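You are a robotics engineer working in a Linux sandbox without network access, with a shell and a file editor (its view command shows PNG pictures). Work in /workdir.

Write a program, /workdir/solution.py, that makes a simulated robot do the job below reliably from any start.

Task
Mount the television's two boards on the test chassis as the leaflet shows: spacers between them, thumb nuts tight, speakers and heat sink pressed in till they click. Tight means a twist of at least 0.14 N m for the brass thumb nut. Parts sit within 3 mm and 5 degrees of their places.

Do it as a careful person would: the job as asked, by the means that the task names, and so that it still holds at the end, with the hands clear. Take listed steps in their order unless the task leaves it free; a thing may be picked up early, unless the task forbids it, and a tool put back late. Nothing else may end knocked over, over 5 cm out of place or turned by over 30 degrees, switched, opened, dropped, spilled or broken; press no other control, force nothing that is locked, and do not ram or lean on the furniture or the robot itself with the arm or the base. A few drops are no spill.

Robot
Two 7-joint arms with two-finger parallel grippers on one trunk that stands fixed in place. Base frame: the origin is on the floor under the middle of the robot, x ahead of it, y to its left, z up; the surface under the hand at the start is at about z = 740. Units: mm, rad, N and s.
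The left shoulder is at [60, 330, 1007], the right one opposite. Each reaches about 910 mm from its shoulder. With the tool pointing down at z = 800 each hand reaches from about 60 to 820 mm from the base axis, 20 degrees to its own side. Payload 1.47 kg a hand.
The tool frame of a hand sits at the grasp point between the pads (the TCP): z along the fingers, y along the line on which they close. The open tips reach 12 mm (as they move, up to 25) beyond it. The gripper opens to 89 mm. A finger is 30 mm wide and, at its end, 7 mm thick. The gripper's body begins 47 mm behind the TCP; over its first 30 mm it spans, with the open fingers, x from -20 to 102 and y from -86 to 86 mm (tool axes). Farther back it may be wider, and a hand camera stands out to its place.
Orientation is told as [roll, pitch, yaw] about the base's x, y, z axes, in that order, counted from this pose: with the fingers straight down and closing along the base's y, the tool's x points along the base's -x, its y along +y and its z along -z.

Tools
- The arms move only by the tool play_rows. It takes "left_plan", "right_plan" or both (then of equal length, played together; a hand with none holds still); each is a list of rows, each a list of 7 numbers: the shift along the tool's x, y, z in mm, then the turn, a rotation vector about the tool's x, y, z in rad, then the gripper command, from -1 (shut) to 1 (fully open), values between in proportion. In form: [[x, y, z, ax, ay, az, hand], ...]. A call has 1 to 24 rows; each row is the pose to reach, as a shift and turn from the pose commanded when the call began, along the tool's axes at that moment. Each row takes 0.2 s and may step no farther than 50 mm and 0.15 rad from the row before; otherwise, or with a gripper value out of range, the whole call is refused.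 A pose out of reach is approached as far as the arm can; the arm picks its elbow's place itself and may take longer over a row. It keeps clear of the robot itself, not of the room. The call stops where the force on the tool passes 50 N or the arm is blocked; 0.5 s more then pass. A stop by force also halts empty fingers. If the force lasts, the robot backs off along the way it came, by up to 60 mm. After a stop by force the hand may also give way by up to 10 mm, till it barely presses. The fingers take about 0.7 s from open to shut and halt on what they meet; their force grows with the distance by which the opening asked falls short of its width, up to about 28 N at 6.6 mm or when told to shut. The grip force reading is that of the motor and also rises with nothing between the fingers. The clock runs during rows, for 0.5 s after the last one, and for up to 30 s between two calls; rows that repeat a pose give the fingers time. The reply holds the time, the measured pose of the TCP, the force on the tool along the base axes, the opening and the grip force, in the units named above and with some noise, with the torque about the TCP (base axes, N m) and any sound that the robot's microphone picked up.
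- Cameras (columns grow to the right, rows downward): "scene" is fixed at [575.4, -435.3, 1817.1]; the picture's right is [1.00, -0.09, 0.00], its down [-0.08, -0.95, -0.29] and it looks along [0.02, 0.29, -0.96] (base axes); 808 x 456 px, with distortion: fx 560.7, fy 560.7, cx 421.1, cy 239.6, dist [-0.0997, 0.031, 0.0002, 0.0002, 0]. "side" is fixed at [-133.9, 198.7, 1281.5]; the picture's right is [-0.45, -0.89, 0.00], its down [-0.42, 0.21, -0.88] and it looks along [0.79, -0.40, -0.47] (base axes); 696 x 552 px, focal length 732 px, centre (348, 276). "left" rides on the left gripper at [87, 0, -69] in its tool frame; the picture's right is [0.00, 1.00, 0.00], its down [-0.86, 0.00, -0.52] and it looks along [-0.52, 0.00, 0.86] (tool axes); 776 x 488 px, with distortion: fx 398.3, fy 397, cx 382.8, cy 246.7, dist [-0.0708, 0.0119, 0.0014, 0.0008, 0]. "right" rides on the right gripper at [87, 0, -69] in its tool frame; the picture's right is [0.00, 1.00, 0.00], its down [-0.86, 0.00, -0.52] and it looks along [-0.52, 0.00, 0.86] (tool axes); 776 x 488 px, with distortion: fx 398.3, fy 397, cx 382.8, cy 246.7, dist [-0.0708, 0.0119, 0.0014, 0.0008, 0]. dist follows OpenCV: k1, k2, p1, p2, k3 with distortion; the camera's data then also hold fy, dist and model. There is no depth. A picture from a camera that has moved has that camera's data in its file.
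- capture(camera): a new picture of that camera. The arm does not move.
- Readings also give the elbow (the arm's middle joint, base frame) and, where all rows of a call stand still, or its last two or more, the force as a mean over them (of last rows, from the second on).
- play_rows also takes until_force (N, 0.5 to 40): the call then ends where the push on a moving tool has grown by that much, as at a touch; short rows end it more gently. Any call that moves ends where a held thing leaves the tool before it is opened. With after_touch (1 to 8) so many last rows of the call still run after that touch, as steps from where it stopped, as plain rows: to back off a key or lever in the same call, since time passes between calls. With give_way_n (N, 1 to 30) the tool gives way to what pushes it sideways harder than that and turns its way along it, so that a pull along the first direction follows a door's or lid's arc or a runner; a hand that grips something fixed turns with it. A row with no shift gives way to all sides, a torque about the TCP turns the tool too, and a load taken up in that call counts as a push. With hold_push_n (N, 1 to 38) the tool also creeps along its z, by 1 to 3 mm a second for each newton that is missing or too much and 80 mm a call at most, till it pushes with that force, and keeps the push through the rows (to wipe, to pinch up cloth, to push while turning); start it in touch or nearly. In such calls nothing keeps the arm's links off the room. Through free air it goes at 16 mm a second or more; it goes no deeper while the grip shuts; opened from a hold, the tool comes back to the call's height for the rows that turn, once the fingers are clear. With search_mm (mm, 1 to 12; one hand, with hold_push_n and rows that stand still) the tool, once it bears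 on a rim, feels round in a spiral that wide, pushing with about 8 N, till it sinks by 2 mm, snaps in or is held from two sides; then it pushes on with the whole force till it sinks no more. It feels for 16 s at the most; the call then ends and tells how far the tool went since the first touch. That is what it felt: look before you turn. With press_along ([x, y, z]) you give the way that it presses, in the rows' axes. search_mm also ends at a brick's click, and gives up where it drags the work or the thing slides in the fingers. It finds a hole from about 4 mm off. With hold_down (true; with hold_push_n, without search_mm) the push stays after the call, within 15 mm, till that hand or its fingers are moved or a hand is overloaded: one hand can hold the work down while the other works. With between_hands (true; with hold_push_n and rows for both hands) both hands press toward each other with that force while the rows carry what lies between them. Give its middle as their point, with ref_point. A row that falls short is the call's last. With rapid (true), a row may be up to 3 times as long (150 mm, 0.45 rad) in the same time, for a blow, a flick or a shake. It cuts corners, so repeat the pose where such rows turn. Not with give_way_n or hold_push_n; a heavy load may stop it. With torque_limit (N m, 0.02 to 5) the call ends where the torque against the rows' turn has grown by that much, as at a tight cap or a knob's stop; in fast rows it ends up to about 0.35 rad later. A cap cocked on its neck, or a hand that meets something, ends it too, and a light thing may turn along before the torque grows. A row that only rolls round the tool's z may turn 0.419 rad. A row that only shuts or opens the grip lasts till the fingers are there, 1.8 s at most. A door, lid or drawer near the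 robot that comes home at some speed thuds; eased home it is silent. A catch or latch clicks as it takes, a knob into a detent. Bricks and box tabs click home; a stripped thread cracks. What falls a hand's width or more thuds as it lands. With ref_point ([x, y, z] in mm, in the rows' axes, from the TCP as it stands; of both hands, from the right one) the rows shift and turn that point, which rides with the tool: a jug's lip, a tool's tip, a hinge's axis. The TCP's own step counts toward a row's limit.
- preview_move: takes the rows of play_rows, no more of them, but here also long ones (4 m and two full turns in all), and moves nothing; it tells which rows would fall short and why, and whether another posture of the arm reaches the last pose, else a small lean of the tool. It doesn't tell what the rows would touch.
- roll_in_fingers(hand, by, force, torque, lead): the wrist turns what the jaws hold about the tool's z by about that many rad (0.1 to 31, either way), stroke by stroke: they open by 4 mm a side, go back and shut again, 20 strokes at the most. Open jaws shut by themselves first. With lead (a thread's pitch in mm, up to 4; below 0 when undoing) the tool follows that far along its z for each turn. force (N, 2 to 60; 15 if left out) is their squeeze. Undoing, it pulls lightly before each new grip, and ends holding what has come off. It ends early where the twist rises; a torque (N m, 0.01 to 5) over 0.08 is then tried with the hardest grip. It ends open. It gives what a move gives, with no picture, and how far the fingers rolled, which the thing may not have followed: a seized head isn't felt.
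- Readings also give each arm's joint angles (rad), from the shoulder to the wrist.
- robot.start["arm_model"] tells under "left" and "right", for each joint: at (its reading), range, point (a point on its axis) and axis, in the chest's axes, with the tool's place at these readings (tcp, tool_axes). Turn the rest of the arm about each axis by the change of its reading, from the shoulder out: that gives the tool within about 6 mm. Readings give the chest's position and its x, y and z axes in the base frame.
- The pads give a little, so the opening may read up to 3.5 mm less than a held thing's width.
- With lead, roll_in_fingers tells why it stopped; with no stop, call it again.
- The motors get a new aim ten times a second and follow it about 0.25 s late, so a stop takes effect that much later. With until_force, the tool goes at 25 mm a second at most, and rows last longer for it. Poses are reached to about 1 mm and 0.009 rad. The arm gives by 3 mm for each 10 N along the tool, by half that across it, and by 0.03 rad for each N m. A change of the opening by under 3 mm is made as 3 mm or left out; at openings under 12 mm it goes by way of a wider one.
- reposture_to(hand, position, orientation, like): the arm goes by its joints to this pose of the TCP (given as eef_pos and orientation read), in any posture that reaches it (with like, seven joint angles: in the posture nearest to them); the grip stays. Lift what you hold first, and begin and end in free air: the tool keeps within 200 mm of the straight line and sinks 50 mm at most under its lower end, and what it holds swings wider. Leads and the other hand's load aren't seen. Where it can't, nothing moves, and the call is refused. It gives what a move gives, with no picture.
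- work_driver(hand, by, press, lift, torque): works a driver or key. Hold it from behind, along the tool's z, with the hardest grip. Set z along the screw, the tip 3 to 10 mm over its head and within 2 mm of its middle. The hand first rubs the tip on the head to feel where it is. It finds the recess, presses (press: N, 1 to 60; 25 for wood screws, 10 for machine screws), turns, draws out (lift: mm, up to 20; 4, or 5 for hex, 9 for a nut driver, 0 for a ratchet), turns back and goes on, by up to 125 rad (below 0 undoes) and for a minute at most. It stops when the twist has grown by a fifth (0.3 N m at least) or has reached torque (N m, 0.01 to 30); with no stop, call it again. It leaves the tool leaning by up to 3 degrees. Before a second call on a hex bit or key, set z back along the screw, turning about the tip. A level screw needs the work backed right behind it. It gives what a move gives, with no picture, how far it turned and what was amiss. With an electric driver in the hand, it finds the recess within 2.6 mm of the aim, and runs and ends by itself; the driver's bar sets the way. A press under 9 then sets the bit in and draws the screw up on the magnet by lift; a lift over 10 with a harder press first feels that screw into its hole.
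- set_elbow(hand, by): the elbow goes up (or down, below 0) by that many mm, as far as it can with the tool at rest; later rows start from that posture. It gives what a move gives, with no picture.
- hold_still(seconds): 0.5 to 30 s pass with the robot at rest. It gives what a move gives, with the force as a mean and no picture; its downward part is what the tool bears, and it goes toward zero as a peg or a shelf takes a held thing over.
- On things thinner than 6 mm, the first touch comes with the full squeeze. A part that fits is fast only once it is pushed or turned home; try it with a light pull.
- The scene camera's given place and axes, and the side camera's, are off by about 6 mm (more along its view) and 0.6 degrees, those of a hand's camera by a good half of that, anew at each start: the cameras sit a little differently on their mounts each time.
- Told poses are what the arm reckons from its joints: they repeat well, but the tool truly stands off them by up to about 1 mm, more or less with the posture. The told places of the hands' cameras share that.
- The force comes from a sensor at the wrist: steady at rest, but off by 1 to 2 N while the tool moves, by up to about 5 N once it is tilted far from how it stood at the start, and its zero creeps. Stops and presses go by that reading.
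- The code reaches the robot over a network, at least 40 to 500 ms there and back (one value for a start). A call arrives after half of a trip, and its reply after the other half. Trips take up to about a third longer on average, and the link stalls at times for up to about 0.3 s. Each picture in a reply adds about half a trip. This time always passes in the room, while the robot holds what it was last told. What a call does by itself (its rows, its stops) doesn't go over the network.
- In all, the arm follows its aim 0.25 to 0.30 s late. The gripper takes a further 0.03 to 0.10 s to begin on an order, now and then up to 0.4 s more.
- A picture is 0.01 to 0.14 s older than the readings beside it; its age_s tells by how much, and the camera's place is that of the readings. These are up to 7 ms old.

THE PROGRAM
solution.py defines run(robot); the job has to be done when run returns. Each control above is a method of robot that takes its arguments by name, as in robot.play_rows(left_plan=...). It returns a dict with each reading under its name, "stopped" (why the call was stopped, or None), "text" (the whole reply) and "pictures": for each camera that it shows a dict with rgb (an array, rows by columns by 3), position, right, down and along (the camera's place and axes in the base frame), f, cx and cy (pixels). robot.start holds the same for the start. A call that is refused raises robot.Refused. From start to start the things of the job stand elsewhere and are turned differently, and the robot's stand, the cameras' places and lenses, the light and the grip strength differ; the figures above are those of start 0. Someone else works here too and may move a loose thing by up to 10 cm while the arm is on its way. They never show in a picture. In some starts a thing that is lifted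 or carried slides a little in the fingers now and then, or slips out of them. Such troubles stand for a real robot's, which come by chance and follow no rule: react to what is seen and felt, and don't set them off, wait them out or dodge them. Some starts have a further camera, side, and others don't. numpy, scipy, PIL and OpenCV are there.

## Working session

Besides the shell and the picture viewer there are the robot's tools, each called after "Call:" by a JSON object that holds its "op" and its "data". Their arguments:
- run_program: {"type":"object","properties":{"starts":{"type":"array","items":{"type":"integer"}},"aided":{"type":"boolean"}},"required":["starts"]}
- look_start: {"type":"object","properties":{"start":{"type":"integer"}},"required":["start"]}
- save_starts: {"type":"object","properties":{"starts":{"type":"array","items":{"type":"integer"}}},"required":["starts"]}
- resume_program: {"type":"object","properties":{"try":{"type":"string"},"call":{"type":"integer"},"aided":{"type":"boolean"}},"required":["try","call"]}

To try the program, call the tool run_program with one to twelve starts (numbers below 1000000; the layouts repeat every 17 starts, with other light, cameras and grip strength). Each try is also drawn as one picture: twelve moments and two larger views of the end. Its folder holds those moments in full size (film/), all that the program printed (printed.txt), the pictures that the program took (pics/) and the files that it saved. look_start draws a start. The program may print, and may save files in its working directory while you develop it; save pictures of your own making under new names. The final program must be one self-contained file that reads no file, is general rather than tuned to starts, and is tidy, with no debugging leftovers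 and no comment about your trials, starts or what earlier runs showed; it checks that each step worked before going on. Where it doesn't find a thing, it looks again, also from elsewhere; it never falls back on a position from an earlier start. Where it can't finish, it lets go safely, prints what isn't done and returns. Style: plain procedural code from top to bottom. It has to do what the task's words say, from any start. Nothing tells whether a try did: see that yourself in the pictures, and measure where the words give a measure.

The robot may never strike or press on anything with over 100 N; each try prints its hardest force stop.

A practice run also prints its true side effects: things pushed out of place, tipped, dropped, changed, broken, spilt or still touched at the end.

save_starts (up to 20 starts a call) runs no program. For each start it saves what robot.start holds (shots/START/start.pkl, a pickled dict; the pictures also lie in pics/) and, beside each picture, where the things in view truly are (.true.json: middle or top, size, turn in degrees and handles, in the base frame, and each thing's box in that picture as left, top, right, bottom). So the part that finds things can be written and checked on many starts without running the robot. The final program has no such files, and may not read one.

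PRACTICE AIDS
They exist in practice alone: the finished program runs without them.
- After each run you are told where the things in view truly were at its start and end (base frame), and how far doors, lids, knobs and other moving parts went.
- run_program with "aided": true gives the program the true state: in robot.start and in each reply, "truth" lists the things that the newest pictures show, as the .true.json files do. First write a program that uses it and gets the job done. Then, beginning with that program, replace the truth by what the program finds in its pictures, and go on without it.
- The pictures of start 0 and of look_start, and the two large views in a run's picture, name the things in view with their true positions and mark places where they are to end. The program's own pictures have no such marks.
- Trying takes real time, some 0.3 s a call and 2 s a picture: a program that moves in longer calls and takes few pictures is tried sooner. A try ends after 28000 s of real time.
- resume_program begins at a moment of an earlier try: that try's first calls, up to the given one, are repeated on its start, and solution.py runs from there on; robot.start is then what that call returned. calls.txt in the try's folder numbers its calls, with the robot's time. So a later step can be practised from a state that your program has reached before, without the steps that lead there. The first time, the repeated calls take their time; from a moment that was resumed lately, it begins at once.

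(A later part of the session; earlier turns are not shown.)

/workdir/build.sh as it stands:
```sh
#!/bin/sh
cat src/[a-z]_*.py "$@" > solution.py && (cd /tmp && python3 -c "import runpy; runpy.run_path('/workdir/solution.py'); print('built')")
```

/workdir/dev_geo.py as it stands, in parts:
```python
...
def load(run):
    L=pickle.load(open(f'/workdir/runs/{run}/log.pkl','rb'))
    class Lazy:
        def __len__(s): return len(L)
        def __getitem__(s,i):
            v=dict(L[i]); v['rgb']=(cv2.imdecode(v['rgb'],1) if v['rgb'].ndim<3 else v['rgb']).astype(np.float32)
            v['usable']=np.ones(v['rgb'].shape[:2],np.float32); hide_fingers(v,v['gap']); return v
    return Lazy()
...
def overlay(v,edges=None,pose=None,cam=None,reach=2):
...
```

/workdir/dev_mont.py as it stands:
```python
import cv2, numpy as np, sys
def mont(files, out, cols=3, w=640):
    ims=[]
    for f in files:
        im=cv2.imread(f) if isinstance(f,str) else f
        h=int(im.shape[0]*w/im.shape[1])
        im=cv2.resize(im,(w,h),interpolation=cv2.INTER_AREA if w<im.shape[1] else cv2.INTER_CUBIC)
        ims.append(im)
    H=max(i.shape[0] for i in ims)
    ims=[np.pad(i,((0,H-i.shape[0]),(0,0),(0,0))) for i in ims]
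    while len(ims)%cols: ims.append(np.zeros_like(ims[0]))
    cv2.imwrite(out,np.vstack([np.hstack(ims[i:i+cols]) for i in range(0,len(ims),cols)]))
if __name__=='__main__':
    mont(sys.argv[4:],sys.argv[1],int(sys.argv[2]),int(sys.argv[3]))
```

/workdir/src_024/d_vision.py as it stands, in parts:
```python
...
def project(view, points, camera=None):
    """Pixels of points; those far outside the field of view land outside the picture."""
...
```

```bash
cd /workdir && cat dev_x1.py dev_log.py && cat dev_geo.py && cat dev_ev.py && cat tv.sh && ls runs | tail -30
```

```text
def shots(rig,name,tag,near):
    v=look_at(rig,[*near[:2],rig['table']+20],150)
    def tr(): return [t for t in (LASTTRUTH[0] or []) if name in t['name']]
    say('DROP',tag,name,fmt(v),[(t['centre'],t['tilt'],t['yaw']) for t in tr()])
    new=[t for t in tr() if min([np.linalg.norm(np.subtract(t['centre'],c)) for c in KNOWN]+[99])>3]
    if not new: say('LOST',tag); return
    t=min(new,key=lambda t:np.linalg.norm(np.subtract(t['centre'][:2],near[:2]))); c=np.array(t['centre'],float)
    a=look_at(rig,c,100,tilt=0.475); b=look_at(rig,c,80,tilt=0.0)
    t=min(tr(),key=lambda t:np.linalg.norm(np.subtract(t['centre'],c)),default=t); KNOWN.append(t['centre'])
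    say('SHOT',tag,name,v['n'],a and a['n'],b and b['n'],t)
LASTTRUTH=[None]; KNOWN=[]
def _run(robot):
    cap=robot.capture
    def capture(**k):
        r=cap(**k); LASTTRUTH[0]=r.get('truth'); 
        if isinstance(LASTTRUTH[0],dict): LASTTRUTH[0]=LASTTRUTH[0].get('things')
        return r
    class R:
        def __getattr__(s,n): return capture if n=='capture' else getattr(robot,n)
    rig=make_rig(R()); rng=np.random.default_rng(int(abs(robot.start['pictures']['right']['f']*1000)))
    survey(rig); mount_speakers(rig); mount_supply_board(rig)
    B=place_of(rig,'parts board'); C=place_of(rig,'chassis')
    look_at(rig,apply(B,[0,-50,10]),150); KNOWN.extend(t['centre'] for t in LASTTRUTH[0])
    for k,(thing,name) in enumerate([(SPACER,'spacer'),(NUT,'nut')]*4+[(HEAT_SINK,'heat')]):
        try:
            take_hold(rig,thing,on_parts_board(rig,-50),B)
            move(rig,raised(rig['aim']['right'],20),step=5)
            if k<2:
                spot=B@frame(-30+60*k,105,8); tilt=1.13
                tool=tool_frame(apply(spot,[0,0,0]),yaw_of(B)+np.pi/2,tilt)
                held=rig['held']['pose']; c=apply(held,[0,0,thing['size'][2]/2])
                tool=tool@frame(*(-c))
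                travel(rig,raised(tool,60)); t=feel(rig,raised(tool,5),4,step=2)
                say('TIP',t,tool_pose(rig)[2,3]-tool[2,3],rig['now']['right_joint angles'],rig['now']['right_torque'])
                robot.capture(camera='scene'); near=spot[:3,3]; let_go(rig,thing)
            else:
                where=[B@frame(rng.uniform(-50,50),rng.uniform(30,110)),B@frame(rng.uniform(60,120),rng.uniform(-80,60)),C@frame(rng.uniform(-100,70),rng.uniform(-50,50))][rng.integers(3)]
                near=where[:3,3]; tool=tool_frame([*near[:2],rig['table']+TRAVEL_HEIGHT],bearing(rig,near),rng.uniform(0.1,.7))
                travel(rig,tool); rig['held']=None; set_fingers(rig,thing['grip']['opening']); command(rig,'hold_still',seconds=1.5)
            shots(rig,name,k,near)
        except Trouble as t: say('TROUBLE',t); rig['held']=None


# ---- development logging
import pickle, time, traceback
np.set_printoptions(precision=1,suppress=True,linewidth=220)
T0=time.time(); LOG=[]; RIG=[None]; OUT=open('trace.txt','w')
def say(*a):
    t=RIG[0]['now'].get('time_s') if RIG[0] else 0
    print(f'[{t} {time.time()-T0:.0f}]',*a,file=OUT,flush=True)
def fmt(x):
    if isinstance(x,np.ndarray) and x.shape==(4,4): return f"<{x[0,3]:.1f} {x[1,3]:.1f} {x[2,3]:.1f} {np.degrees(yaw_of(x)):.1f}d>"
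    if isinstance(x,dict): return x.get('name') or (f"view{x['n']}" if 'n' in x else '')
    if isinstance(x,(list,tuple)): return '['+' '.join(fmt(y) for y in x[:4])+']'
    if isinstance(x,float): return f'{x:.2f}'
    if callable(x): return x.__name__
    return str(x)
def traced(name,before=False):
    f=globals()[name]
    def g(*a,**k):
        if before: say(name,*map(fmt,a),'...')
        r=f(*a,**k); say(' ',name,*map(fmt,a),'->',fmt(r)); return r
    g.__name__=name; globals()[name]=g
for n in 'measure measure_freely lower roomiest_turns sits match_drawing'.split(): traced(n)
for n in 'find take_hold slide set_in press_in screw_down mount put_back'.split(): traced(n,True)
_look,_command,_make_rig,_run,_fit=look,command,make_rig,run,fit_edges
def fit_edges(views,edges,pose,freedom,*a,**k):
    r=_fit(views,edges,pose,freedom,*a,**k); d=difference(pose,r[0])
    if not QUIET[0]: say('    fit',fmt(views),f'share {r[2]:.2f} n {r[3]}/{len(edges)}',d[:3],1000*d[3:],*([difference(np.eye(4),r[1])*[1,1,1,1e3,1e3,1e3]] if len(views)>1 else []))
    return r
def look(rig):
    v=_look(rig); v['n']=len(LOG)
    LOG.append(dict(v,gap=finger_gap(rig),rgb=cv2.imencode('.jpg',v['rgb'].round().astype(np.uint8),[1,97,cv2.IMWRITE_JPEG_SAMPLING_FACTOR,cv2.IMWRITE_JPEG_SAMPLING_FACTOR_444])[1],usable=None)); return v
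def command(rig,control,**a):
    r=_command(rig,control,**a)
    rest=[l[:330] for l in r['text'].split('\n') if not l.startswith(('left','right_','right joints','chest','time_s'))]
    rest=[l.replace("the force on the tool changed by as much as was asked; the commanded pose now lies on the row's line, as far along as the tool got","TOUCH") for l in rest]
    if rest or 'until_force' in a or abs(r['right_contact_force'][2])>6: say('      cmd',control,{k:v for k,v in a.items() if 'plan' not in k and k!='press_along'},r['right_eef_pos'],r['right_contact_force'],r['right_finger_gap'],rest)
    return r
_see,_play,_mf=see_in_hand,play,measure_freely
QUIET=[0]
def measure_freely(*a):
    QUIET[0]=1
    try: return _mf(*a)
    finally: QUIET[0]=0
def see_in_hand(rig,view):
    h=rig['held']['pose']; _see(rig,view); d=difference(h,rig['held']['pose']); say('  inhand',rig['held']['thing']['name'],fmt(view),d[:3],1000*d[3:])
def play(rig,poses,hand='right',**o):
    r=_play(rig,poses,hand,**o); d=difference(poses[-1],tool_pose(rig,hand))
    if not r and not o and (np.linalg.norm(d[:3])>1.5 or np.linalg.norm(d[3:])>.02): say('      miss',len(poses),fmt(poses[-1]),d[:3],1000*d[3:],rig['now'][hand+'_joint angles'])
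    return r
def make_rig(robot):
    RIG[0]=_make_rig(robot); return RIG[0]
def run(robot):
    try: _run(robot)
    except Exception: traceback.print_exc(); print(traceback.format_exc())
    finally: pickle.dump(LOG,open('log.pkl','wb')); print('table',RIG[0]['table'],'cpu',round(time.process_time()),'views',len(LOG),'real',round(time.time()-T0),time.ctime(T0))
import pickle,glob,sys,time
exec(''.join(open(f).read() for f in sorted(glob.glob('/workdir/src/[a-z]_*.py'))))
import devlib
from dev_mont import mont
np.set_printoptions(precision=2,suppress=True,linewidth=200)
def load(run):
    L=pickle.load(open(f'/workdir/runs/{run}/log.pkl','rb'))
    class Lazy:
        def __len__(s): return len(L)
        def __getitem__(s,i):
            v=dict(L[i]); v['rgb']=(cv2.imdecode(v['rgb'],1) if v['rgb'].ndim<3 else v['rgb']).astype(np.float32)
            v['usable']=np.ones(v['rgb'].shape[:2],np.float32); hide_fingers(v,v['gap']); return v
    return Lazy()
def P(x,y,z,d=0): return frame(x,y,z,np.radians(d))
def overlay(v,edges=None,pose=None,cam=None,reach=2):
    im=v['rgb'][...,::-1].copy()
    if edges is not None: im[v['usable']<1]=im[v['usable']<1]*0.7+[60,0,0]
    im=np.clip(im,0,255).astype(np.uint8)
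    if edges is not None:
        pts,px,ac,f=find_edges(v,edges,pose,v['camera'] if cam is None else cam,reach)
        pp=project(v,apply(pose,pts),cam)
        for a,b,ok in zip(pp,px,f):
            cv2.circle(im,tuple((a*16).astype(int)),16,(0,255,0) if ok and np.linalg.norm(a-b)<1.3 else (0,0,255),-1,cv2.LINE_AA,4)
    cv2.putText(im,str(v.get('n','')),(5,20),0,.6,(0,255,255),2)
    return im
if __name__=='__main__':
    L=load(sys.argv[1]); ids=[int(a) for a in sys.argv[2:]]
    mont([overlay(L[i]) for i in ids],'/workdir/v/a.png',2 if len(ids)<5 else 3,776 if len(ids)<5 else 600)
import re,sys,glob
for d in sorted(glob.glob(f'runs/{sys.argv[1]}*')):
    T=open(d+'/trace.txt').read().split('\n'); out=[]; cur=''; n={}; search=0; miss=0
    for l in T:
        m=re.match(r'\[([\d.]+) \d+\]\s+(.*)',l)
        if not m: continue
        t,x=round(float(m[1])),m[2]
        if re.match(r'(mount|slide)  .*\.\.\.$',x): cur=x.split()[1][:7]; n={}
        for k in ('take_hold','set_in','find'):
            if x.startswith(k) and x.endswith('...'):
                n[k]=n.get(k,0)+1
                if n[k]>1 and not (k=='find' and x.split()[1] in ('supply','parts')): out.append(f'{t}:{cur}:{k}#{n[k]}')
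        if 'left the tool' in x: out.append(f'{t}:{cur}:SLIP')
        if x.startswith('measure') and x.endswith('None'): out.append(f'{t}:None({x.split()[1]} {x.split()[2][:5]})')
        if x.startswith('measure_freely'): out.append(f'{t}:freely')
        if x.startswith('put_back') and x.endswith('...'): out.append(f'{t}:{cur}:PUTBACK')
        if x.startswith('sits') and x.endswith('False'): out.append(f'{t}:{cur}:NOTSITS')
        if 'search_mm' in x: search+=1; out+= [f'{t}:{cur}:search({x.split("stopped in row 3 : ")[-1][:25]})'] if 'it sank' not in x else []
        if x.startswith('miss'): miss+=1
        if "'until_force': 6" in x and 'TOUCH' in x: out.append(f'{t}:{cur}:touch')
        if 'heard' in x and 'snap' not in x: out.append(f'{t}:{x[x.index("heard"):][:30]}')
        if x.startswith('inhand'):
            v=[float(a) for a in re.findall(r'-?\d+\.?\d*',x[x.index('['):])]
            if max(map(abs,v[:3]))>2.2 or max(map(abs,v[3:]))>25: out.append(f'{t}:{cur}:inhand{v}')
    print(d[5:],f'search {search} miss {miss}',' '.join(out[:28]))
#!/bin/sh
# tv.sh run from to : trace between two sim times
awk -v a=$2 -v b=$3 '{t=substr($1,2)+0} t>=a && t<=b' runs/$1/trace.txt | sed 's/the commanded pose is now the measured one//; s/(right hand)//; s/the right tool went since the first touch/went/; s/play_rows //' | cut -c1-${4:-230}
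010_start12
011_start12
012_start12
013_start12
014_start12
015_start12
016_start12
017_start12
018_start12
019_start12
020_start0
021_start0
022_start1
022_start3
023_start12
023_start13
023_start15
023_start5
024_start17
024_start18
024_start19
024_start20
024_start21
024_start23
024_start24
024_start25
024_start26
024_start27
024_start28
024_start31
```

```bash
cd /workdir && ./build.sh dev_log.py dev_x1.py
```

```text
built
```

Call:
{"op": "run_program", "data": {"starts": [17,18,19,20,21,23], "aided": true}}

```text
start 17: the program ran to its end; ended at 472 s after 330 calls; force stops 0; side effects: none; picture: runs/025_start17/film.png
truly, at the start (base frame, mm): steel test chassis middle [687.0, -141.0, 771.0], turned -45.0 degrees; orange television supply board middle [815.0, -406.0, 771.0], turned -50.0 degrees; green television signal board middle [928.0, -312.0, 770.0], turned -50.0 degrees; white nylon spacer middle [445.0, 47.0, 761.0], turned -49.0 degrees; white nylon spacer middle [506.0, -23.0, 761.0], turned -49.0 degrees; white nylon spacer middle [403.0, 28.0, 761.0], turned -83.0 degrees; white nylon spacer middle [493.0, -58.0, 761.0], turned 129.0 degrees; brass thumb nut middle [438.0, -21.0, 754.0], turned -49.0 degrees; brass thumb nut middle [368.0, -21.0, 754.0], turned -49.0 degrees; brass thumb nut middle [398.0, -56.0, 754.0], turned -49.0 degrees; brass thumb nut middle [428.0, -90.0, 754.0], turned -49.0 degrees; finned heat sink middle [476.0, 12.0, 756.0], turned -49.0 degrees; black oblong speaker middle [515.0, 92.0, 759.0], turned -49.0 degrees; black oblong speaker middle [560.0, 39.0, 759.0], turned -49.0 degrees; pegged parts board middle [476.0, 12.0, 748.0], turned -49.0 degrees; red t-shirt middle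 [673.0, 234.0, 772.0], its own corners (two of the hem, then the upper outer ends) [[614.0, 286.0, 741.0], [671.0, 241.0, 741.0], [639.0, 129.0, 741.0], [689.0, 327.0, 741.0]], the middle of its top edge [717.0, 158.0, 745.0], 20% lying open
truly, at the end (base frame, mm): steel test chassis middle [685.0, -143.0, 771.0], turned -44.0 degrees; orange television supply board middle [686.0, -143.0, 768.0], turned -45.0 degrees; green television signal board middle [928.0, -312.0, 770.0], turned -50.0 degrees; white nylon spacer middle [509.0, -127.0, 746.0], turned 46.0 degrees; white nylon spacer middle [534.0, 102.0, 754.0], turned 132.0 degrees; white nylon spacer middle [481.0, -121.0, 746.0], turned 134.0 degrees; white nylon spacer middle [518.0, 91.0, 761.0], turned 86.0 degrees; brass thumb nut middle [572.0, 55.0, 757.0], turned -50.0 degrees; brass thumb nut middle [712.0, -146.0, 768.0], turned -137.0 degrees; brass thumb nut middle [539.0, 67.0, 754.0], turned -23.0 degrees; brass thumb nut middle [502.0, 94.0, 757.0], turned -28.0 degrees; finned heat sink middle [558.0, 4.0, 756.0], turned -71.0 degrees; black oblong speaker middle [598.0, -58.0, 760.0], turned -45.0 degrees; black oblong speaker middle [772.0, -228.0, 760.0], turned -44.0 degrees; pegged parts board middle [476.0, 12.0, 748.0], turned -49.0 degrees; red t-shirt middle [673.0, 234.0, 772.0], its own corners (two of the hem, then the upper outer ends) [[614.0, 286.0, 741.0], [671.0, 241.0, 741.0], [639.0, 129.0, 741.0], [689.0, 327.0, 741.0]], the middle of its top edge [717.0, 158.0, 745.0], 20% lying open
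truly, parts that move: door turns from 0 (shut) to 100 (open) degrees: 0 at the start, 0 to 0 on the way, 0 at the end
table 740.18 cpu 43 views 66 real 485 Fri Dec 25 13:57:38 2026

start 18: the program ran to its end; ended at 472 s after 325 calls; force stops 0; side effects: none; picture: runs/025_start18/film.png
truly, at the start (base frame, mm): steel test chassis middle [676.0, 6.0, 771.0], turned -39.0 degrees; orange television supply board middle [794.0, -325.0, 771.0], turned -43.0 degrees; green television signal board middle [893.0, -218.0, 770.0], turned -43.0 degrees; white nylon spacer middle [402.0, 146.0, 761.0], turned -47.0 degrees; white nylon spacer middle [463.0, 90.0, 761.0], turned 153.0 degrees; white nylon spacer middle [365.0, 112.0, 761.0], turned -47.0 degrees; white nylon spacer middle [427.0, 44.0, 761.0], turned -47.0 degrees; brass thumb nut middle [396.0, 78.0, 754.0], turned -47.0 degrees; brass thumb nut middle [326.0, 76.0, 754.0], turned -47.0 degrees; brass thumb nut middle [357.0, 42.0, 754.0], turned -47.0 degrees; brass thumb nut middle [389.0, 8.0, 754.0], turned -47.0 degrees; finned heat sink middle [433.0, 112.0, 756.0], turned -47.0 degrees; black oblong speaker middle [469.0, 194.0, 759.0], turned -47.0 degrees; black oblong speaker middle [517.0, 142.0, 759.0], turned -47.0 degrees; red t-shirt middle [638.0, 340.0, 772.0], its own corners (two of the hem, then the upper outer ends) [[579.0, 392.0, 741.0], [636.0, 347.0, 741.0], [603.0, 235.0, 741.0], [654.0, 433.0, 741.0]], the middle of its top edge [681.0, 265.0, 745.0], 20% lying open; pegged parts board middle [433.0, 112.0, 748.0], turned -47.0 degrees
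truly, at the end (base frame, mm): steel test chassis middle [676.0, 6.0, 771.0], turned -39.0 degrees; orange television supply board middle [676.0, 6.0, 768.0], turned -39.0 degrees; green television signal board middle [893.0, -218.0, 770.0], turned -43.0 degrees; white nylon spacer middle [398.0, -40.0, 746.0], turned -55.0 degrees; white nylon spacer middle [444.0, -13.0, 746.0], turned -172.0 degrees; white nylon spacer middle [489.0, 204.0, 754.0], turned -48.0 degrees; white nylon spacer middle [470.0, 195.0, 761.0], turned -69.0 degrees; brass thumb nut middle [530.0, 160.0, 757.0], turned -47.0 degrees; brass thumb nut middle [447.0, 184.0, 754.0], turned -87.0 degrees; brass thumb nut middle [689.0, 18.0, 785.0], turned -84.0 degrees; brass thumb nut middle [490.0, 171.0, 754.0], turned -31.0 degrees; finned heat sink middle [509.0, 101.0, 756.0], turned -43.0 degrees; black oblong speaker middle [581.0, 83.0, 760.0], turned -39.0 degrees; black oblong speaker middle [770.0, -71.0, 760.0], turned -39.0 degrees; pegged parts board middle [436.0, 114.0, 748.0], turned -48.0 degrees; red t-shirt middle [638.0, 340.0, 772.0], its own corners (two of the hem, then the upper outer ends) [[579.0, 392.0, 741.0], [636.0, 347.0, 741.0], [603.0, 235.0, 741.0], [654.0, 433.0, 741.0]], the middle of its top edge [681.0, 265.0, 745.0], 20% lying open
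truly, parts that move: door turns from 0 (shut) to 100 (open) degrees: 0 at the start, 0 to 0 on the way, 0 at the end
table 740.28 cpu 45 views 66 real 483 Fri Dec 25 13:57:37 2026

start 19: the program ran to its end; ended at 457 s after 330 calls; force stops 0; side effects: none; picture: runs/025_start19/film.png
truly, at the start (base frame, mm): steel test chassis middle [695.0, -2.0, 771.0], turned -47.0 degrees; orange television supply board middle [790.0, -306.0, 771.0], turned -51.0 degrees; green television signal board middle [903.0, -213.0, 770.0], turned -51.0 degrees; white nylon spacer middle [406.0, 152.0, 761.0], turned -48.0 degrees; white nylon spacer middle [468.0, 84.0, 761.0], turned -48.0 degrees; white nylon spacer middle [369.0, 118.0, 761.0], turned -48.0 degrees; white nylon spacer middle [448.0, 43.0, 761.0], turned -10.0 degrees; brass thumb nut middle [400.0, 84.0, 754.0], turned -48.0 degrees; brass thumb nut middle [330.0, 82.0, 754.0], turned -48.0 degrees; brass thumb nut middle [361.0, 48.0, 754.0], turned -48.0 degrees; brass thumb nut middle [392.0, 14.0, 754.0], turned -48.0 degrees; finned heat sink middle [437.0, 118.0, 756.0], turned -48.0 degrees; black oblong speaker middle [474.0, 199.0, 759.0], turned -48.0 degrees; black oblong speaker middle [521.0, 147.0, 759.0], turned -48.0 degrees; pegged parts board middle [437.0, 118.0, 748.0], turned -48.0 degrees; red t-shirt middle [638.0, 340.0, 772.0], its own corners (two of the hem, then the upper outer ends) [[579.0, 392.0, 741.0], [636.0, 347.0, 741.0], [603.0, 235.0, 741.0], [654.0, 433.0, 741.0]], the middle of its top edge [681.0, 265.0, 745.0], 20% lying open
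truly, at the end (base frame, mm): steel test chassis middle [695.0, -3.0, 771.0], turned -47.0 degrees; orange television supply board middle [695.0, -3.0, 768.0], turned -46.0 degrees; green television signal board middle [903.0, -213.0, 770.0], turned -51.0 degrees; white nylon spacer middle [451.0, 253.0, 746.0], turned -44.0 degrees; white nylon spacer middle [492.0, 212.0, 754.0], turned -47.0 degrees; white nylon spacer middle [471.0, 27.0, 746.0], turned -1.0 degrees; white nylon spacer middle [465.0, -19.0, 746.0], turned -131.0 degrees; brass thumb nut middle [531.0, 162.0, 757.0], turned -46.0 degrees; brass thumb nut middle [460.0, 203.0, 757.0], turned 10.0 degrees; brass thumb nut middle [495.0, 179.0, 754.0], turned -89.0 degrees; brass thumb nut middle [706.0, 7.0, 785.0], turned -49.0 degrees; finned heat sink middle [518.0, 104.0, 756.0], turned -33.0 degrees; black oblong speaker middle [612.0, 86.0, 760.0], turned -46.0 degrees; black oblong speaker middle [778.0, -92.0, 760.0], turned -47.0 degrees; pegged parts board middle [437.0, 118.0, 748.0], turned -48.0 degrees; red t-shirt middle [638.0, 340.0, 772.0], its own corners (two of the hem, then the upper outer ends) [[579.0, 392.0, 741.0], [636.0, 347.0, 741.0], [603.0, 235.0, 741.0], [654.0, 433.0, 741.0]], the middle of its top edge [681.0, 265.0, 745.0], 20% lying open
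truly, parts that move: door turns from 0 (shut) to 100 (open) degrees: 0 at the start, 0 to 0 on the way, 0 at the end
table 740.78 cpu 50 views 68 real 461 Fri Dec 25 13:58:01 2026

start 20: the program ran to its end; ended at 490 s after 333 calls; force stops 0; side effects: none; picture: runs/025_start20/film.png
truly, at the start (base frame, mm): steel test chassis middle [658.0, 35.0, 771.0], turned -48.0 degrees; orange television supply board middle [794.0, -289.0, 771.0], turned -44.0 degrees; green television signal board middle [894.0, -183.0, 770.0], turned -44.0 degrees; white nylon spacer middle [412.0, 220.0, 761.0], turned -42.0 degrees; white nylon spacer middle [489.0, 162.0, 761.0], turned 106.0 degrees; white nylon spacer middle [396.0, 190.0, 761.0], turned 80.0 degrees; white nylon spacer middle [447.0, 121.0, 761.0], turned -42.0 degrees; brass thumb nut middle [420.0, 147.0, 754.0], turned 57.0 degrees; brass thumb nut middle [343.0, 144.0, 754.0], turned -42.0 degrees; brass thumb nut middle [377.0, 113.0, 754.0], turned -42.0 degrees; brass thumb nut middle [411.0, 82.0, 754.0], turned -42.0 degrees; finned heat sink middle [446.0, 189.0, 756.0], turned -42.0 degrees; black oblong speaker middle [475.0, 274.0, 759.0], turned -42.0 degrees; black oblong speaker middle [528.0, 217.0, 759.0], turned 17.0 degrees; pegged parts board middle [446.0, 189.0, 748.0], turned -42.0 degrees; light switch rocker middle [766.0, 413.0, 1193.0], turned to 7.0 degrees (shut -7.0, open 7.0)
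truly, at the end (base frame, mm): steel test chassis middle [658.0, 35.0, 771.0], turned -48.0 degrees; orange television supply board middle [658.0, 36.0, 768.0], turned -48.0 degrees; green television signal board middle [894.0, -183.0, 770.0], turned -44.0 degrees; white nylon spacer middle [464.0, 32.0, 746.0], turned -162.0 degrees; white nylon spacer middle [484.0, 42.0, 746.0], turned 102.0 degrees; white nylon spacer middle [491.0, 287.0, 754.0], turned 137.0 degrees; white nylon spacer middle [469.0, 285.0, 754.0], turned -13.0 degrees; brass thumb nut middle [536.0, 246.0, 757.0], turned -43.0 degrees; brass thumb nut middle [671.0, 49.0, 785.0], turned -107.0 degrees; brass thumb nut middle [497.0, 254.0, 754.0], turned -37.0 degrees; brass thumb nut middle [453.0, 262.0, 754.0], turned -108.0 degrees; finned heat sink middle [523.0, 186.0, 756.0], turned -47.0 degrees; black oblong speaker middle [576.0, 126.0, 760.0], turned -48.0 degrees; black oblong speaker middle [740.0, -56.0, 760.0], turned -48.0 degrees; pegged parts board middle [446.0, 190.0, 748.0], turned -42.0 degrees; red t-shirt middle [638.0, 410.0, 772.0], its own corners (two of the hem, then the upper outer ends) [[579.0, 463.0, 741.0], [636.0, 418.0, 741.0], [603.0, 306.0, 741.0], [654.0, 503.0, 741.0]], the middle of its top edge [681.0, 335.0, 745.0], 20% lying open
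truly, parts that move: light switch rocker turns from -7 (shut) to 7 (open) degrees: 7 at the start, 7 to 7 on the way, 7 at the end; door turns from 0 (shut) to 100 (open) degrees: 0 at the start, 0 to 0 on the way, 0 at the end
table 740.58 cpu 47 views 66 real 482 Fri Dec 25 13:57:37 2026

start 21: the program ran to its end; ended at 482 s after 323 calls; force stops 0; side effects: tv spacer0 on the floor; picture: runs/025_start21/film.png
truly, at the start (base frame, mm): steel test chassis middle [667.0, -11.0, 771.0], turned -58.0 degrees; orange television supply board middle [801.0, -342.0, 771.0], turned -39.0 degrees; green television signal board middle [893.0, -229.0, 770.0], turned -39.0 degrees; white nylon spacer middle [416.0, 163.0, 761.0], turned -45.0 degrees; white nylon spacer middle [482.0, 98.0, 761.0], turned -45.0 degrees; white nylon spacer middle [381.0, 128.0, 761.0], turned -45.0 degrees; white nylon spacer middle [446.0, 63.0, 761.0], turned -45.0 degrees; brass thumb nut middle [414.0, 95.0, 754.0], turned -45.0 degrees; brass thumb nut middle [344.0, 91.0, 754.0], turned -45.0 degrees; brass thumb nut middle [376.0, 58.0, 754.0], turned -45.0 degrees; brass thumb nut middle [400.0, 29.0, 754.0], turned -15.0 degrees; finned heat sink middle [449.0, 131.0, 756.0], turned -45.0 degrees; black oblong speaker middle [482.0, 214.0, 759.0], turned -45.0 degrees; black oblong speaker middle [532.0, 164.0, 759.0], turned -45.0 degrees; pegged parts board middle [449.0, 131.0, 748.0], turned -45.0 degrees; red t-shirt middle [638.0, 340.0, 772.0], its own corners (two of the hem, then the upper outer ends) [[579.0, 392.0, 741.0], [636.0, 347.0, 741.0], [603.0, 235.0, 741.0], [654.0, 433.0, 741.0]], the middle of its top edge [681.0, 265.0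, 745.0], 20% lying open
truly, at the end (base frame, mm): steel test chassis middle [667.0, -11.0, 771.0], turned -58.0 degrees; orange television supply board middle [667.0, -11.0, 768.0], turned -57.0 degrees; green television signal board middle [893.0, -229.0, 770.0], turned -39.0 degrees; white nylon spacer middle [-218.0, 705.0, 6.0], turned 146.0 degrees; white nylon spacer middle [471.0, 24.0, 746.0], turned -128.0 degrees; white nylon spacer middle [500.0, 223.0, 754.0], turned -45.0 degrees; white nylon spacer middle [494.0, 33.0, 746.0], turned 126.0 degrees; brass thumb nut middle [484.0, 197.0, 757.0], turned -57.0 degrees; brass thumb nut middle [699.0, -18.0, 765.0], turned 176.0 degrees; brass thumb nut middle [511.0, 204.0, 757.0], turned -28.0 degrees; brass thumb nut middle [472.0, 217.0, 757.0], turned -1.0 degrees; finned heat sink middle [528.0, 122.0, 756.0], turned -42.0 degrees; black oblong speaker middle [602.0, 92.0, 760.0], turned -58.0 degrees; black oblong speaker middle [733.0, -114.0, 760.0], turned -58.0 degrees; pegged parts board middle [450.0, 132.0, 748.0], turned -45.0 degrees; red t-shirt middle [638.0, 340.0, 772.0], its own corners (two of the hem, then the upper outer ends) [[579.0, 392.0, 741.0], [636.0, 347.0, 741.0], [603.0, 235.0, 741.0], [654.0, 433.0, 741.0]], the middle of its top edge [681.0, 265.0, 745.0], 20% lying open
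truly, parts that move: door turns from 0 (shut) to 100 (open) degrees: 0 at the start, 0 to 0 on the way, 0 at the end
table 740.18 cpu 46 views 64 real 474 Fri Dec 25 13:57:37 2026

start 23: the program ran to its end; ended at 633 s after 323 calls; force stops 0; side effects: none; picture: runs/025_start23/film.png
truly, at the start (base frame, mm): steel test chassis middle [719.0, -47.0, 771.0], turned -40.0 degrees; orange television supply board middle [816.0, -357.0, 771.0], turned -41.0 degrees; green television signal board middle [912.0, -247.0, 770.0], turned -41.0 degrees; white nylon spacer middle [452.0, 128.0, 761.0], turned -45.0 degrees; white nylon spacer middle [510.0, 59.0, 761.0], turned 12.0 degrees; white nylon spacer middle [416.0, 93.0, 761.0], turned -45.0 degrees; white nylon spacer middle [482.0, 28.0, 761.0], turned -45.0 degrees; brass thumb nut middle [449.0, 60.0, 754.0], turned -45.0 degrees; brass thumb nut middle [379.0, 55.0, 754.0], turned -45.0 degrees; brass thumb nut middle [412.0, 23.0, 754.0], turned -45.0 degrees; brass thumb nut middle [444.0, -10.0, 754.0], turned -45.0 degrees; finned heat sink middle [484.0, 95.0, 756.0], turned -45.0 degrees; black oblong speaker middle [518.0, 178.0, 759.0], turned -45.0 degrees; black oblong speaker middle [586.0, 134.0, 759.0], turned 3.0 degrees; pegged parts board middle [484.0, 95.0, 748.0], turned -45.0 degrees; red t-shirt middle [673.0, 304.0, 772.0], its own corners (two of the hem, then the upper outer ends) [[614.0, 357.0, 741.0], [671.0, 312.0, 741.0], [639.0, 200.0, 741.0], [689.0, 397.0, 741.0]], the middle of its top edge [717.0, 229.0, 745.0], 20% lying open
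truly, at the end (base frame, mm): steel test chassis middle [717.0, -50.0, 771.0], turned -42.0 degrees; orange television supply board middle [717.0, -51.0, 768.0], turned -41.0 degrees; green television signal board middle [912.0, -247.0, 770.0], turned -41.0 degrees; white nylon spacer middle [527.0, 185.0, 762.0], turned -102.0 degrees; white nylon spacer middle [517.0, -17.0, 746.0], turned 62.0 degrees; white nylon spacer middle [544.0, 197.0, 754.0], turned -47.0 degrees; white nylon spacer middle [570.0, -42.0, 753.0], turned 130.0 degrees; brass thumb nut middle [577.0, 146.0, 757.0], turned -46.0 degrees; brass thumb nut middle [729.0, -41.0, 785.0], turned -89.0 degrees; brass thumb nut middle [544.0, 158.0, 754.0], turned -72.0 degrees; brass thumb nut middle [508.0, 177.0, 757.0], turned -63.0 degrees; finned heat sink middle [565.0, 85.0, 756.0], turned -51.0 degrees; black oblong speaker middle [625.0, 31.0, 760.0], turned -41.0 degrees; black oblong speaker middle [808.0, -131.0, 760.0], turned -41.0 degrees; pegged parts board middle [485.0, 96.0, 748.0], turned -45.0 degrees; red t-shirt middle [673.0, 304.0, 772.0], its own corners (two of the hem, then the upper outer ends) [[614.0, 357.0, 741.0], [671.0, 312.0, 741.0], [639.0, 200.0, 741.0], [689.0, 397.0, 741.0]], the middle of its top edge [717.0, 229.0, 745.0], 20% lying open
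truly, parts that move: door turns from 0 (shut) to 100 (open) degrees: 0 at the start, 0 to 0 on the way, 0 at the end
table 739.88 cpu 47 views 66 real 557 Fri Dec 25 13:58:01 2026
```

```bash
cd /workdir && for s in 17 18 19 20 21 23; do echo == $s; grep -E "SHOT|TIP|LOST|TROUBLE" runs/025_start$s/trace.txt | cut -c1-330; done
```

```text
== 17
[210.8 219] TIP True 20.619405914509798 [0.148, 1.096, 0.735, 2.149, 0.148, -1.086, -0.712] [-0.02, 0.01, 0.01]
[221.6 230] SHOT 0 spacer 23 24 25 {'name': 'white nylon spacer', 'centre': [532.0, 101.0, 754.0], 'size': [13.0, 13.0, 26.0], 'yaw': 132.0, 'tilt': 90, 'foot_top_z': [746.0, 762.0]}
[248.8 260] TIP True 14.343572397625849 [0.079, 1.051, 0.606, 2.154, -0.035, -1.016, -0.576] [-0.04, -0.05, -0.08]
[260.1 273] SHOT 1 nut 28 29 30 {'name': 'brass thumb nut', 'centre': [572.0, 55.0, 757.0], 'size': [20.0, 20.0, 13.0], 'yaw': -50.0, 'tilt': 90, 'foot_top_z': [744.0, 770.0]}
[292.4 304] SHOT 2 spacer 33 34 35 {'name': 'white nylon spacer', 'centre': [507.0, -126.0, 746.0], 'size': [13.0, 13.0, 26.0], 'yaw': 48.0, 'tilt': 90, 'foot_top_z': [738.0, 754.0]}
[321.1 331] SHOT 3 nut 38 39 40 {'name': 'brass thumb nut', 'centre': [539.0, 67.0, 754.0], 'size': [20.0, 20.0, 13.0], 'yaw': -23.0, 'tilt': 0, 'foot_top_z': [748.0, 761.0]}
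[349.9 361] SHOT 4 spacer 43 44 45 {'name': 'white nylon spacer', 'centre': [507.0, 84.0, 761.0], 'size': [13.0, 13.0, 26.0], 'yaw': 96.0, 'tilt': 0, 'foot_top_z': [748.0, 774.0]}
[382.9 395] SHOT 5 nut 48 49 50 {'name': 'brass thumb nut', 'centre': [712.0, -146.0, 768.0], 'size': [20.0, 20.0, 13.0], 'yaw': -137.0, 'tilt': 90, 'foot_top_z': [755.0, 781.0]}
[413.0 425] SHOT 6 spacer 53 54 55 {'name': 'white nylon spacer', 'centre': [481.0, -121.0, 746.0], 'size': [13.0, 13.0, 26.0], 'yaw': 134.0, 'tilt': 90, 'foot_top_z': [738.0, 754.0]}
[441.5 453] SHOT 7 nut 58 59 60 {'name': 'brass thumb nut', 'centre': [502.0, 94.0, 757.0], 'size': [20.0, 20.0, 13.0], 'yaw': -28.0, 'tilt': 90, 'foot_top_z': [744.0, 770.0]}
[472.0 485] SHOT 8 heat 63 64 65 {'name': 'finned heat sink', 'centre': [558.0, 4.0, 756.0], 'size': [28.0, 28.0, 16.0], 'yaw': -71.0, 'tilt': 0, 'foot_top_z': [748.0, 764.0]}
== 18
[209.5 218] TIP True 14.413755171123398 [1.719, 1.325, -0.979, 2.009, -0.04, -0.841, 1.094] [0.13, 0.07, 0.08]
[222.1 233] SHOT 0 spacer 23 24 25 {'name': 'white nylon spacer', 'centre': [487.0, 204.0, 754.0], 'size': [13.0, 13.0, 26.0], 'yaw': -47.0, 'tilt': 90, 'foot_top_z': [746.0, 762.0]}
[249.3 258] TIP True 20.982801462302177 [1.566, 1.281, -0.955, 2.019, -0.113, -0.937, 1.031] [0.12, 0.06, 0.02]
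[260.1 270] SHOT 1 nut 28 29 30 {'name': 'brass thumb nut', 'centre': [528.0, 160.0, 757.0], 'size': [20.0, 20.0, 13.0], 'yaw': -47.0, 'tilt': 90, 'foot_top_z': [744.0, 770.0]}
[291.9 301] SHOT 2 spacer 33 34 35 {'name': 'white nylon spacer', 'centre': [398.0, -40.0, 746.0], 'size': [13.0, 13.0, 26.0], 'yaw': -55.0, 'tilt': 90, 'foot_top_z': [738.0, 754.0]}
[320.0 327] SHOT 3 nut 38 39 40 {'name': 'brass thumb nut', 'centre': [490.0, 171.0, 754.0], 'size': [20.0, 20.0, 13.0], 'yaw': -31.0, 'tilt': 0, 'foot_top_z': [748.0, 761.0]}
[348.8 358] SHOT 4 spacer 43 44 45 {'name': 'white nylon spacer', 'centre': [462.0, 190.0, 761.0], 'size': [13.0, 13.0, 26.0], 'yaw': -79.0, 'tilt': 0, 'foot_top_z': [748.0, 774.0]}
[376.1 386] SHOT 5 nut 48 49 50 {'name': 'brass thumb nut', 'centre': [689.0, 18.0, 785.0], 'size': [20.0, 20.0, 13.0], 'yaw': -84.0, 'tilt': 0, 'foot_top_z': [779.0, 792.0]}
[408.8 418] SHOT 6 spacer 53 54 55 {'name': 'white nylon spacer', 'centre': [444.0, -13.0, 746.0], 'size': [13.0, 13.0, 26.0], 'yaw': -172.0, 'tilt': 90, 'foot_top_z': [738.0, 754.0]}
[438.3 448] SHOT 7 nut 58 59 60 {'name': 'brass thumb nut', 'centre': [447.0, 184.0, 754.0], 'size': [20.0, 20.0, 13.0], 'yaw': -87.0, 'tilt': 0, 'foot_top_z': [748.0, 761.0]}
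[471.8 483] SHOT 8 heat 63 64 65 {'name': 'finned heat sink', 'centre': [509.0, 101.0, 756.0], 'size': [28.0, 28.0, 16.0], 'yaw': -43.0, 'tilt': 0, 'foot_top_z': [748.0, 764.0]}
== 19
[213.6 210] TIP True 20.723197034198506 [1.452, 1.066, -0.585, 1.986, 0.136, -0.822, 0.531] [0.05, -0.03, 0.04]
[223.8 221] SHOT 0 spacer 25 26 27 {'name': 'white nylon spacer', 'centre': [491.0, 212.0, 754.0], 'size': [13.0, 13.0, 26.0], 'yaw': -48.0, 'tilt': 90, 'foot_top_z': [746.0, 762.0]}
[249.8 248] TIP True 14.48356531302909 [1.23, 1.042, -0.483, 1.993, 0.016, -0.916, 0.459] [0.09, -0.05, 0.06]
[259.3 260] SHOT 1 nut 30 31 32 {'name': 'brass thumb nut', 'centre': [531.0, 162.0, 757.0], 'size': [20.0, 20.0, 13.0], 'yaw': -46.0, 'tilt': 90, 'foot_top_z': [744.0, 770.0]}
[287.0 287] SHOT 2 spacer 35 36 37 {'name': 'white nylon spacer', 'centre': [471.0, 27.0, 746.0], 'size': [13.0, 13.0, 26.0], 'yaw': -1.0, 'tilt': 90, 'foot_top_z': [738.0, 754.0]}
[314.0 313] SHOT 3 nut 40 41 42 {'name': 'brass thumb nut', 'centre': [495.0, 179.0, 754.0], 'size': [20.0, 20.0, 13.0], 'yaw': -89.0, 'tilt': 0, 'foot_top_z': [748.0, 761.0]}
[343.6 344] SHOT 4 spacer 45 46 47 {'name': 'white nylon spacer', 'centre': [459.0, 214.0, 754.0], 'size': [13.0, 13.0, 26.0], 'yaw': 156.0, 'tilt': 90, 'foot_top_z': [746.0, 762.0]}
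[369.9 373] SHOT 5 nut 50 51 52 {'name': 'brass thumb nut', 'centre': [706.0, 7.0, 785.0], 'size': [20.0, 20.0, 13.0], 'yaw': -49.0, 'tilt': 0, 'foot_top_z': [779.0, 792.0]}
[398.3 401] SHOT 6 spacer 55 56 57 {'name': 'white nylon spacer', 'centre': [465.0, -19.0, 746.0], 'size': [13.0, 13.0, 26.0], 'yaw': -131.0, 'tilt': 90, 'foot_top_z': [738.0, 754.0]}
[425.4 427] SHOT 7 nut 60 61 62 {'name': 'brass thumb nut', 'centre': [460.0, 203.0, 757.0], 'size': [20.0, 20.0, 13.0], 'yaw': 10.0, 'tilt': 90, 'foot_top_z': [744.0, 770.0]}
[456.9 461] SHOT 8 heat 65 66 67 {'name': 'finned heat sink', 'centre': [518.0, 104.0, 756.0], 'size': [28.0, 28.0, 16.0], 'yaw': -33.0, 'tilt': 0, 'foot_top_z': [748.0, 764.0]}
== 20
[207.7 207] TIP True 14.78799016182279 [1.494, 1.234, -0.719, 1.707, -0.012, -0.709, 0.763] [0.06, 0.06, 0.15]
[221.5 222] SHOT 0 spacer 23 24 25 {'name': 'white nylon spacer', 'centre': [491.0, 287.0, 754.0], 'size': [13.0, 13.0, 26.0], 'yaw': 137.0, 'tilt': 90, 'foot_top_z': [746.0, 762.0]}
[252.6 248] TIP True 15.915640821814236 [1.176, 1.112, -0.412, 1.717, -0.063, -0.759, 0.431] [0.07, 0.04, 0.17]
[264.8 261] SHOT 1 nut 28 29 30 {'name': 'brass thumb nut', 'centre': [535.0, 246.0, 757.0], 'size': [20.0, 20.0, 13.0], 'yaw': -43.0, 'tilt': 90, 'foot_top_z': [744.0, 770.0]}
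[299.6 293] SHOT 2 spacer 33 34 35 {'name': 'white nylon spacer', 'centre': [464.0, 32.0, 746.0], 'size': [13.0, 13.0, 26.0], 'yaw': -162.0, 'tilt': 90, 'foot_top_z': [738.0, 754.0]}
[328.5 321] SHOT 3 nut 38 39 40 {'name': 'brass thumb nut', 'centre': [497.0, 254.0, 754.0], 'size': [20.0, 20.0, 13.0], 'yaw': -37.0, 'tilt': 0, 'foot_top_z': [748.0, 761.0]}
[361.7 354] SHOT 4 spacer 43 44 45 {'name': 'white nylon spacer', 'centre': [468.0, 282.0, 754.0], 'size': [13.0, 13.0, 26.0], 'yaw': -12.0, 'tilt': 90, 'foot_top_z': [746.0, 762.0]}
[391.3 386] SHOT 5 nut 48 49 50 {'name': 'brass thumb nut', 'centre': [671.0, 49.0, 785.0], 'size': [20.0, 20.0, 13.0], 'yaw': -107.0, 'tilt': 0, 'foot_top_z': [779.0, 792.0]}
[423.7 416] SHOT 6 spacer 53 54 55 {'name': 'white nylon spacer', 'centre': [484.0, 42.0, 746.0], 'size': [13.0, 13.0, 26.0], 'yaw': 102.0, 'tilt': 90, 'foot_top_z': [738.0, 754.0]}
[453.6 446] SHOT 7 nut 58 59 60 {'name': 'brass thumb nut', 'centre': [453.0, 262.0, 754.0], 'size': [20.0, 20.0, 13.0], 'yaw': -108.0, 'tilt': 0, 'foot_top_z': [748.0, 761.0]}
[490.1 482] SHOT 8 heat 63 64 65 {'name': 'finned heat sink', 'centre': [523.0, 186.0, 756.0], 'size': [28.0, 28.0, 16.0], 'yaw': -47.0, 'tilt': 0, 'foot_top_z': [748.0, 764.0]}
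== 21
[208.9 210] TIP True 13.639430538446618 [1.44, 1.122, -0.609, 1.904, 0.086, -0.81, 0.581] [-0.02, 0.06, 0.08]
[220.6 224] SHOT 0 spacer 23 24 25 {'name': 'white nylon spacer', 'centre': [500.0, 223.0, 754.0], 'size': [13.0, 13.0, 26.0], 'yaw': -45.0, 'tilt': 90, 'foot_top_z': [746.0, 762.0]}
[247.1 247] TIP True 21.090383221353477 [1.218, 1.054, -0.501, 1.922, -0.044, -0.873, 0.497] [-0.05, 0.07, 0.08]
[258.8 260] SHOT 1 nut 28 29 30 {'name': 'brass thumb nut', 'centre': [484.0, 196.0, 757.0], 'size': [20.0, 20.0, 13.0], 'yaw': -57.0, 'tilt': 90, 'foot_top_z': [744.0, 770.0]}
[290.1 289] SHOT 2 spacer 33 34 35 {'name': 'white nylon spacer', 'centre': [493.0, 33.0, 746.0], 'size': [13.0, 13.0, 26.0], 'yaw': 126.0, 'tilt': 90, 'foot_top_z': [738.0, 754.0]}
[322.6 319] SHOT 3 nut 38 39 40 {'name': 'brass thumb nut', 'centre': [511.0, 204.0, 757.0], 'size': [20.0, 20.0, 13.0], 'yaw': -28.0, 'tilt': 90, 'foot_top_z': [744.0, 770.0]}
[348.4 345] SHOT 4 spacer 43 None None {'name': 'white nylon spacer', 'centre': [-218.0, 705.0, 6.0], 'size': [13.0, 13.0, 26.0], 'yaw': 146.0, 'tilt': 90, 'foot_top_z': [-2.0, 14.0]}
[379.1 377] SHOT 5 nut 46 47 48 {'name': 'brass thumb nut', 'centre': [699.0, -18.0, 765.0], 'size': [20.0, 20.0, 13.0], 'yaw': 176.0, 'tilt': 180, 'foot_top_z': [759.0, 772.0]}
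[414.7 410] SHOT 6 spacer 51 52 53 {'name': 'white nylon spacer', 'centre': [471.0, 24.0, 746.0], 'size': [13.0, 13.0, 26.0], 'yaw': -128.0, 'tilt': 90, 'foot_top_z': [738.0, 754.0]}
[444.8 439] SHOT 7 nut 56 57 58 {'name': 'brass thumb nut', 'centre': [472.0, 217.0, 757.0], 'size': [20.0, 20.0, 13.0], 'yaw': -1.0, 'tilt': 90, 'foot_top_z': [744.0, 770.0]}
[481.8 474] SHOT 8 heat 61 62 63 {'name': 'finned heat sink', 'centre': [528.0, 122.0, 756.0], 'size': [28.0, 28.0, 16.0], 'yaw': -42.0, 'tilt': 0, 'foot_top_z': [748.0, 764.0]}
== 23
[277.5 251] TIP True 13.549971139490594 [1.002, 1.009, -0.183, 1.911, 0.052, -0.897, 0.157] [-0.01, -0.07, 0.08]
[293.1 270] SHOT 0 spacer 23 24 25 {'name': 'white nylon spacer', 'centre': [536.0, 190.0, 754.0], 'size': [13.0, 13.0, 26.0], 'yaw': -45.0, 'tilt': 90, 'foot_top_z': [746.0, 762.0]}
[325.6 298] TIP True 30.75348495168953 [0.658, 0.944, 0.07, 1.939, -0.073, -0.862, -0.038] [-0.16, 0.04, 0.06]
[340.9 313] SHOT 1 nut 28 29 30 {'name': 'brass thumb nut', 'centre': [577.0, 146.0, 757.0], 'size': [20.0, 20.0, 13.0], 'yaw': -46.0, 'tilt': 90, 'foot_top_z': [744.0, 770.0]}
[381.4 350] SHOT 2 spacer 33 34 35 {'name': 'white nylon spacer', 'centre': [570.0, -42.0, 753.0], 'size': [13.0, 13.0, 26.0], 'yaw': 130.0, 'tilt': 180, 'foot_top_z': [740.0, 766.0]}
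[422.0 385] SHOT 3 nut 38 39 40 {'name': 'brass thumb nut', 'centre': [544.0, 158.0, 754.0], 'size': [20.0, 20.0, 13.0], 'yaw': -72.0, 'tilt': 0, 'foot_top_z': [748.0, 761.0]}
[463.6 421] SHOT 4 spacer 43 44 45 {'name': 'white nylon spacer', 'centre': [518.0, 178.0, 760.0], 'size': [13.0, 13.0, 26.0], 'yaw': -102.0, 'tilt': 56, 'foot_top_z': [746.0, 774.0]}
[501.6 454] SHOT 5 nut 48 49 50 {'name': 'brass thumb nut', 'centre': [729.0, -41.0, 785.0], 'size': [20.0, 20.0, 13.0], 'yaw': -89.0, 'tilt': 0, 'foot_top_z': [779.0, 792.0]}
[545.1 488] SHOT 6 spacer 53 54 55 {'name': 'white nylon spacer', 'centre': [517.0, -17.0, 746.0], 'size': [13.0, 13.0, 26.0], 'yaw': 62.0, 'tilt': 90, 'foot_top_z': [738.0, 754.0]}
[586.8 520] SHOT 7 nut 58 59 60 {'name': 'brass thumb nut', 'centre': [508.0, 177.0, 757.0], 'size': [20.0, 20.0, 13.0], 'yaw': -63.0, 'tilt': 90, 'foot_top_z': [744.0, 770.0]}
[632.2 557] SHOT 8 heat 63 64 65 {'name': 'finned heat sink', 'centre': [565.0, 85.0, 756.0], 'size': [28.0, 28.0, 16.0], 'yaw': -51.0, 'tilt': 0, 'foot_top_z': [748.0, 764.0]}
```

```bash
cd /workdir && cat > dev_crop.py <<'EOF'
from dev_geo import *
import re,ast
def shots(pref='025'):
    out=[]
    for d in sorted(glob.glob(f'/workdir/runs/{pref}*')):
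        for l in open(d+'/trace.txt'):
            m=re.search(r"SHOT (\d) (\w+) (\d+) (\d+) (\d+) (\{.*\})",l)
            if m: out.append((d.split('/')[-1],m[2],[int(m[i]) for i in (3,4,5)],ast.literal_eval(m[6])))
    return out
def crop(v,c,r=60,z=3,im=None):
    p=project(v,np.array([c],float))[0]
    im=overlay(v) if im is None else im
    return cv2.resize(cv2.getRectSubPix(im,(2*r,2*r),tuple(map(float,p))),None,fx=z,fy=z,interpolation=cv2.INTER_CUBIC)
if __name__=='__main__':
    S=[s for s in shots() if s[1]==sys.argv[1]]; ims=[]; C={}
    for run,k,ids,t in S[int(sys.argv[2]):int(sys.argv[3])]:
        L=C.setdefault(run,None) or load(run); C[run]=L
        for i in ids:
            im=crop(L[i],t['centre'],40,2.4); cv2.putText(im,f"{run[-2:]} {i} t{t['tilt']}",(3,14),0,.45,(0,255,255),1); ims.append(im)
    mont(ims,'/workdir/v/a.png',9,192)
EOF
python3 dev_crop.py nut 0 24
```

```text
(no output)
```

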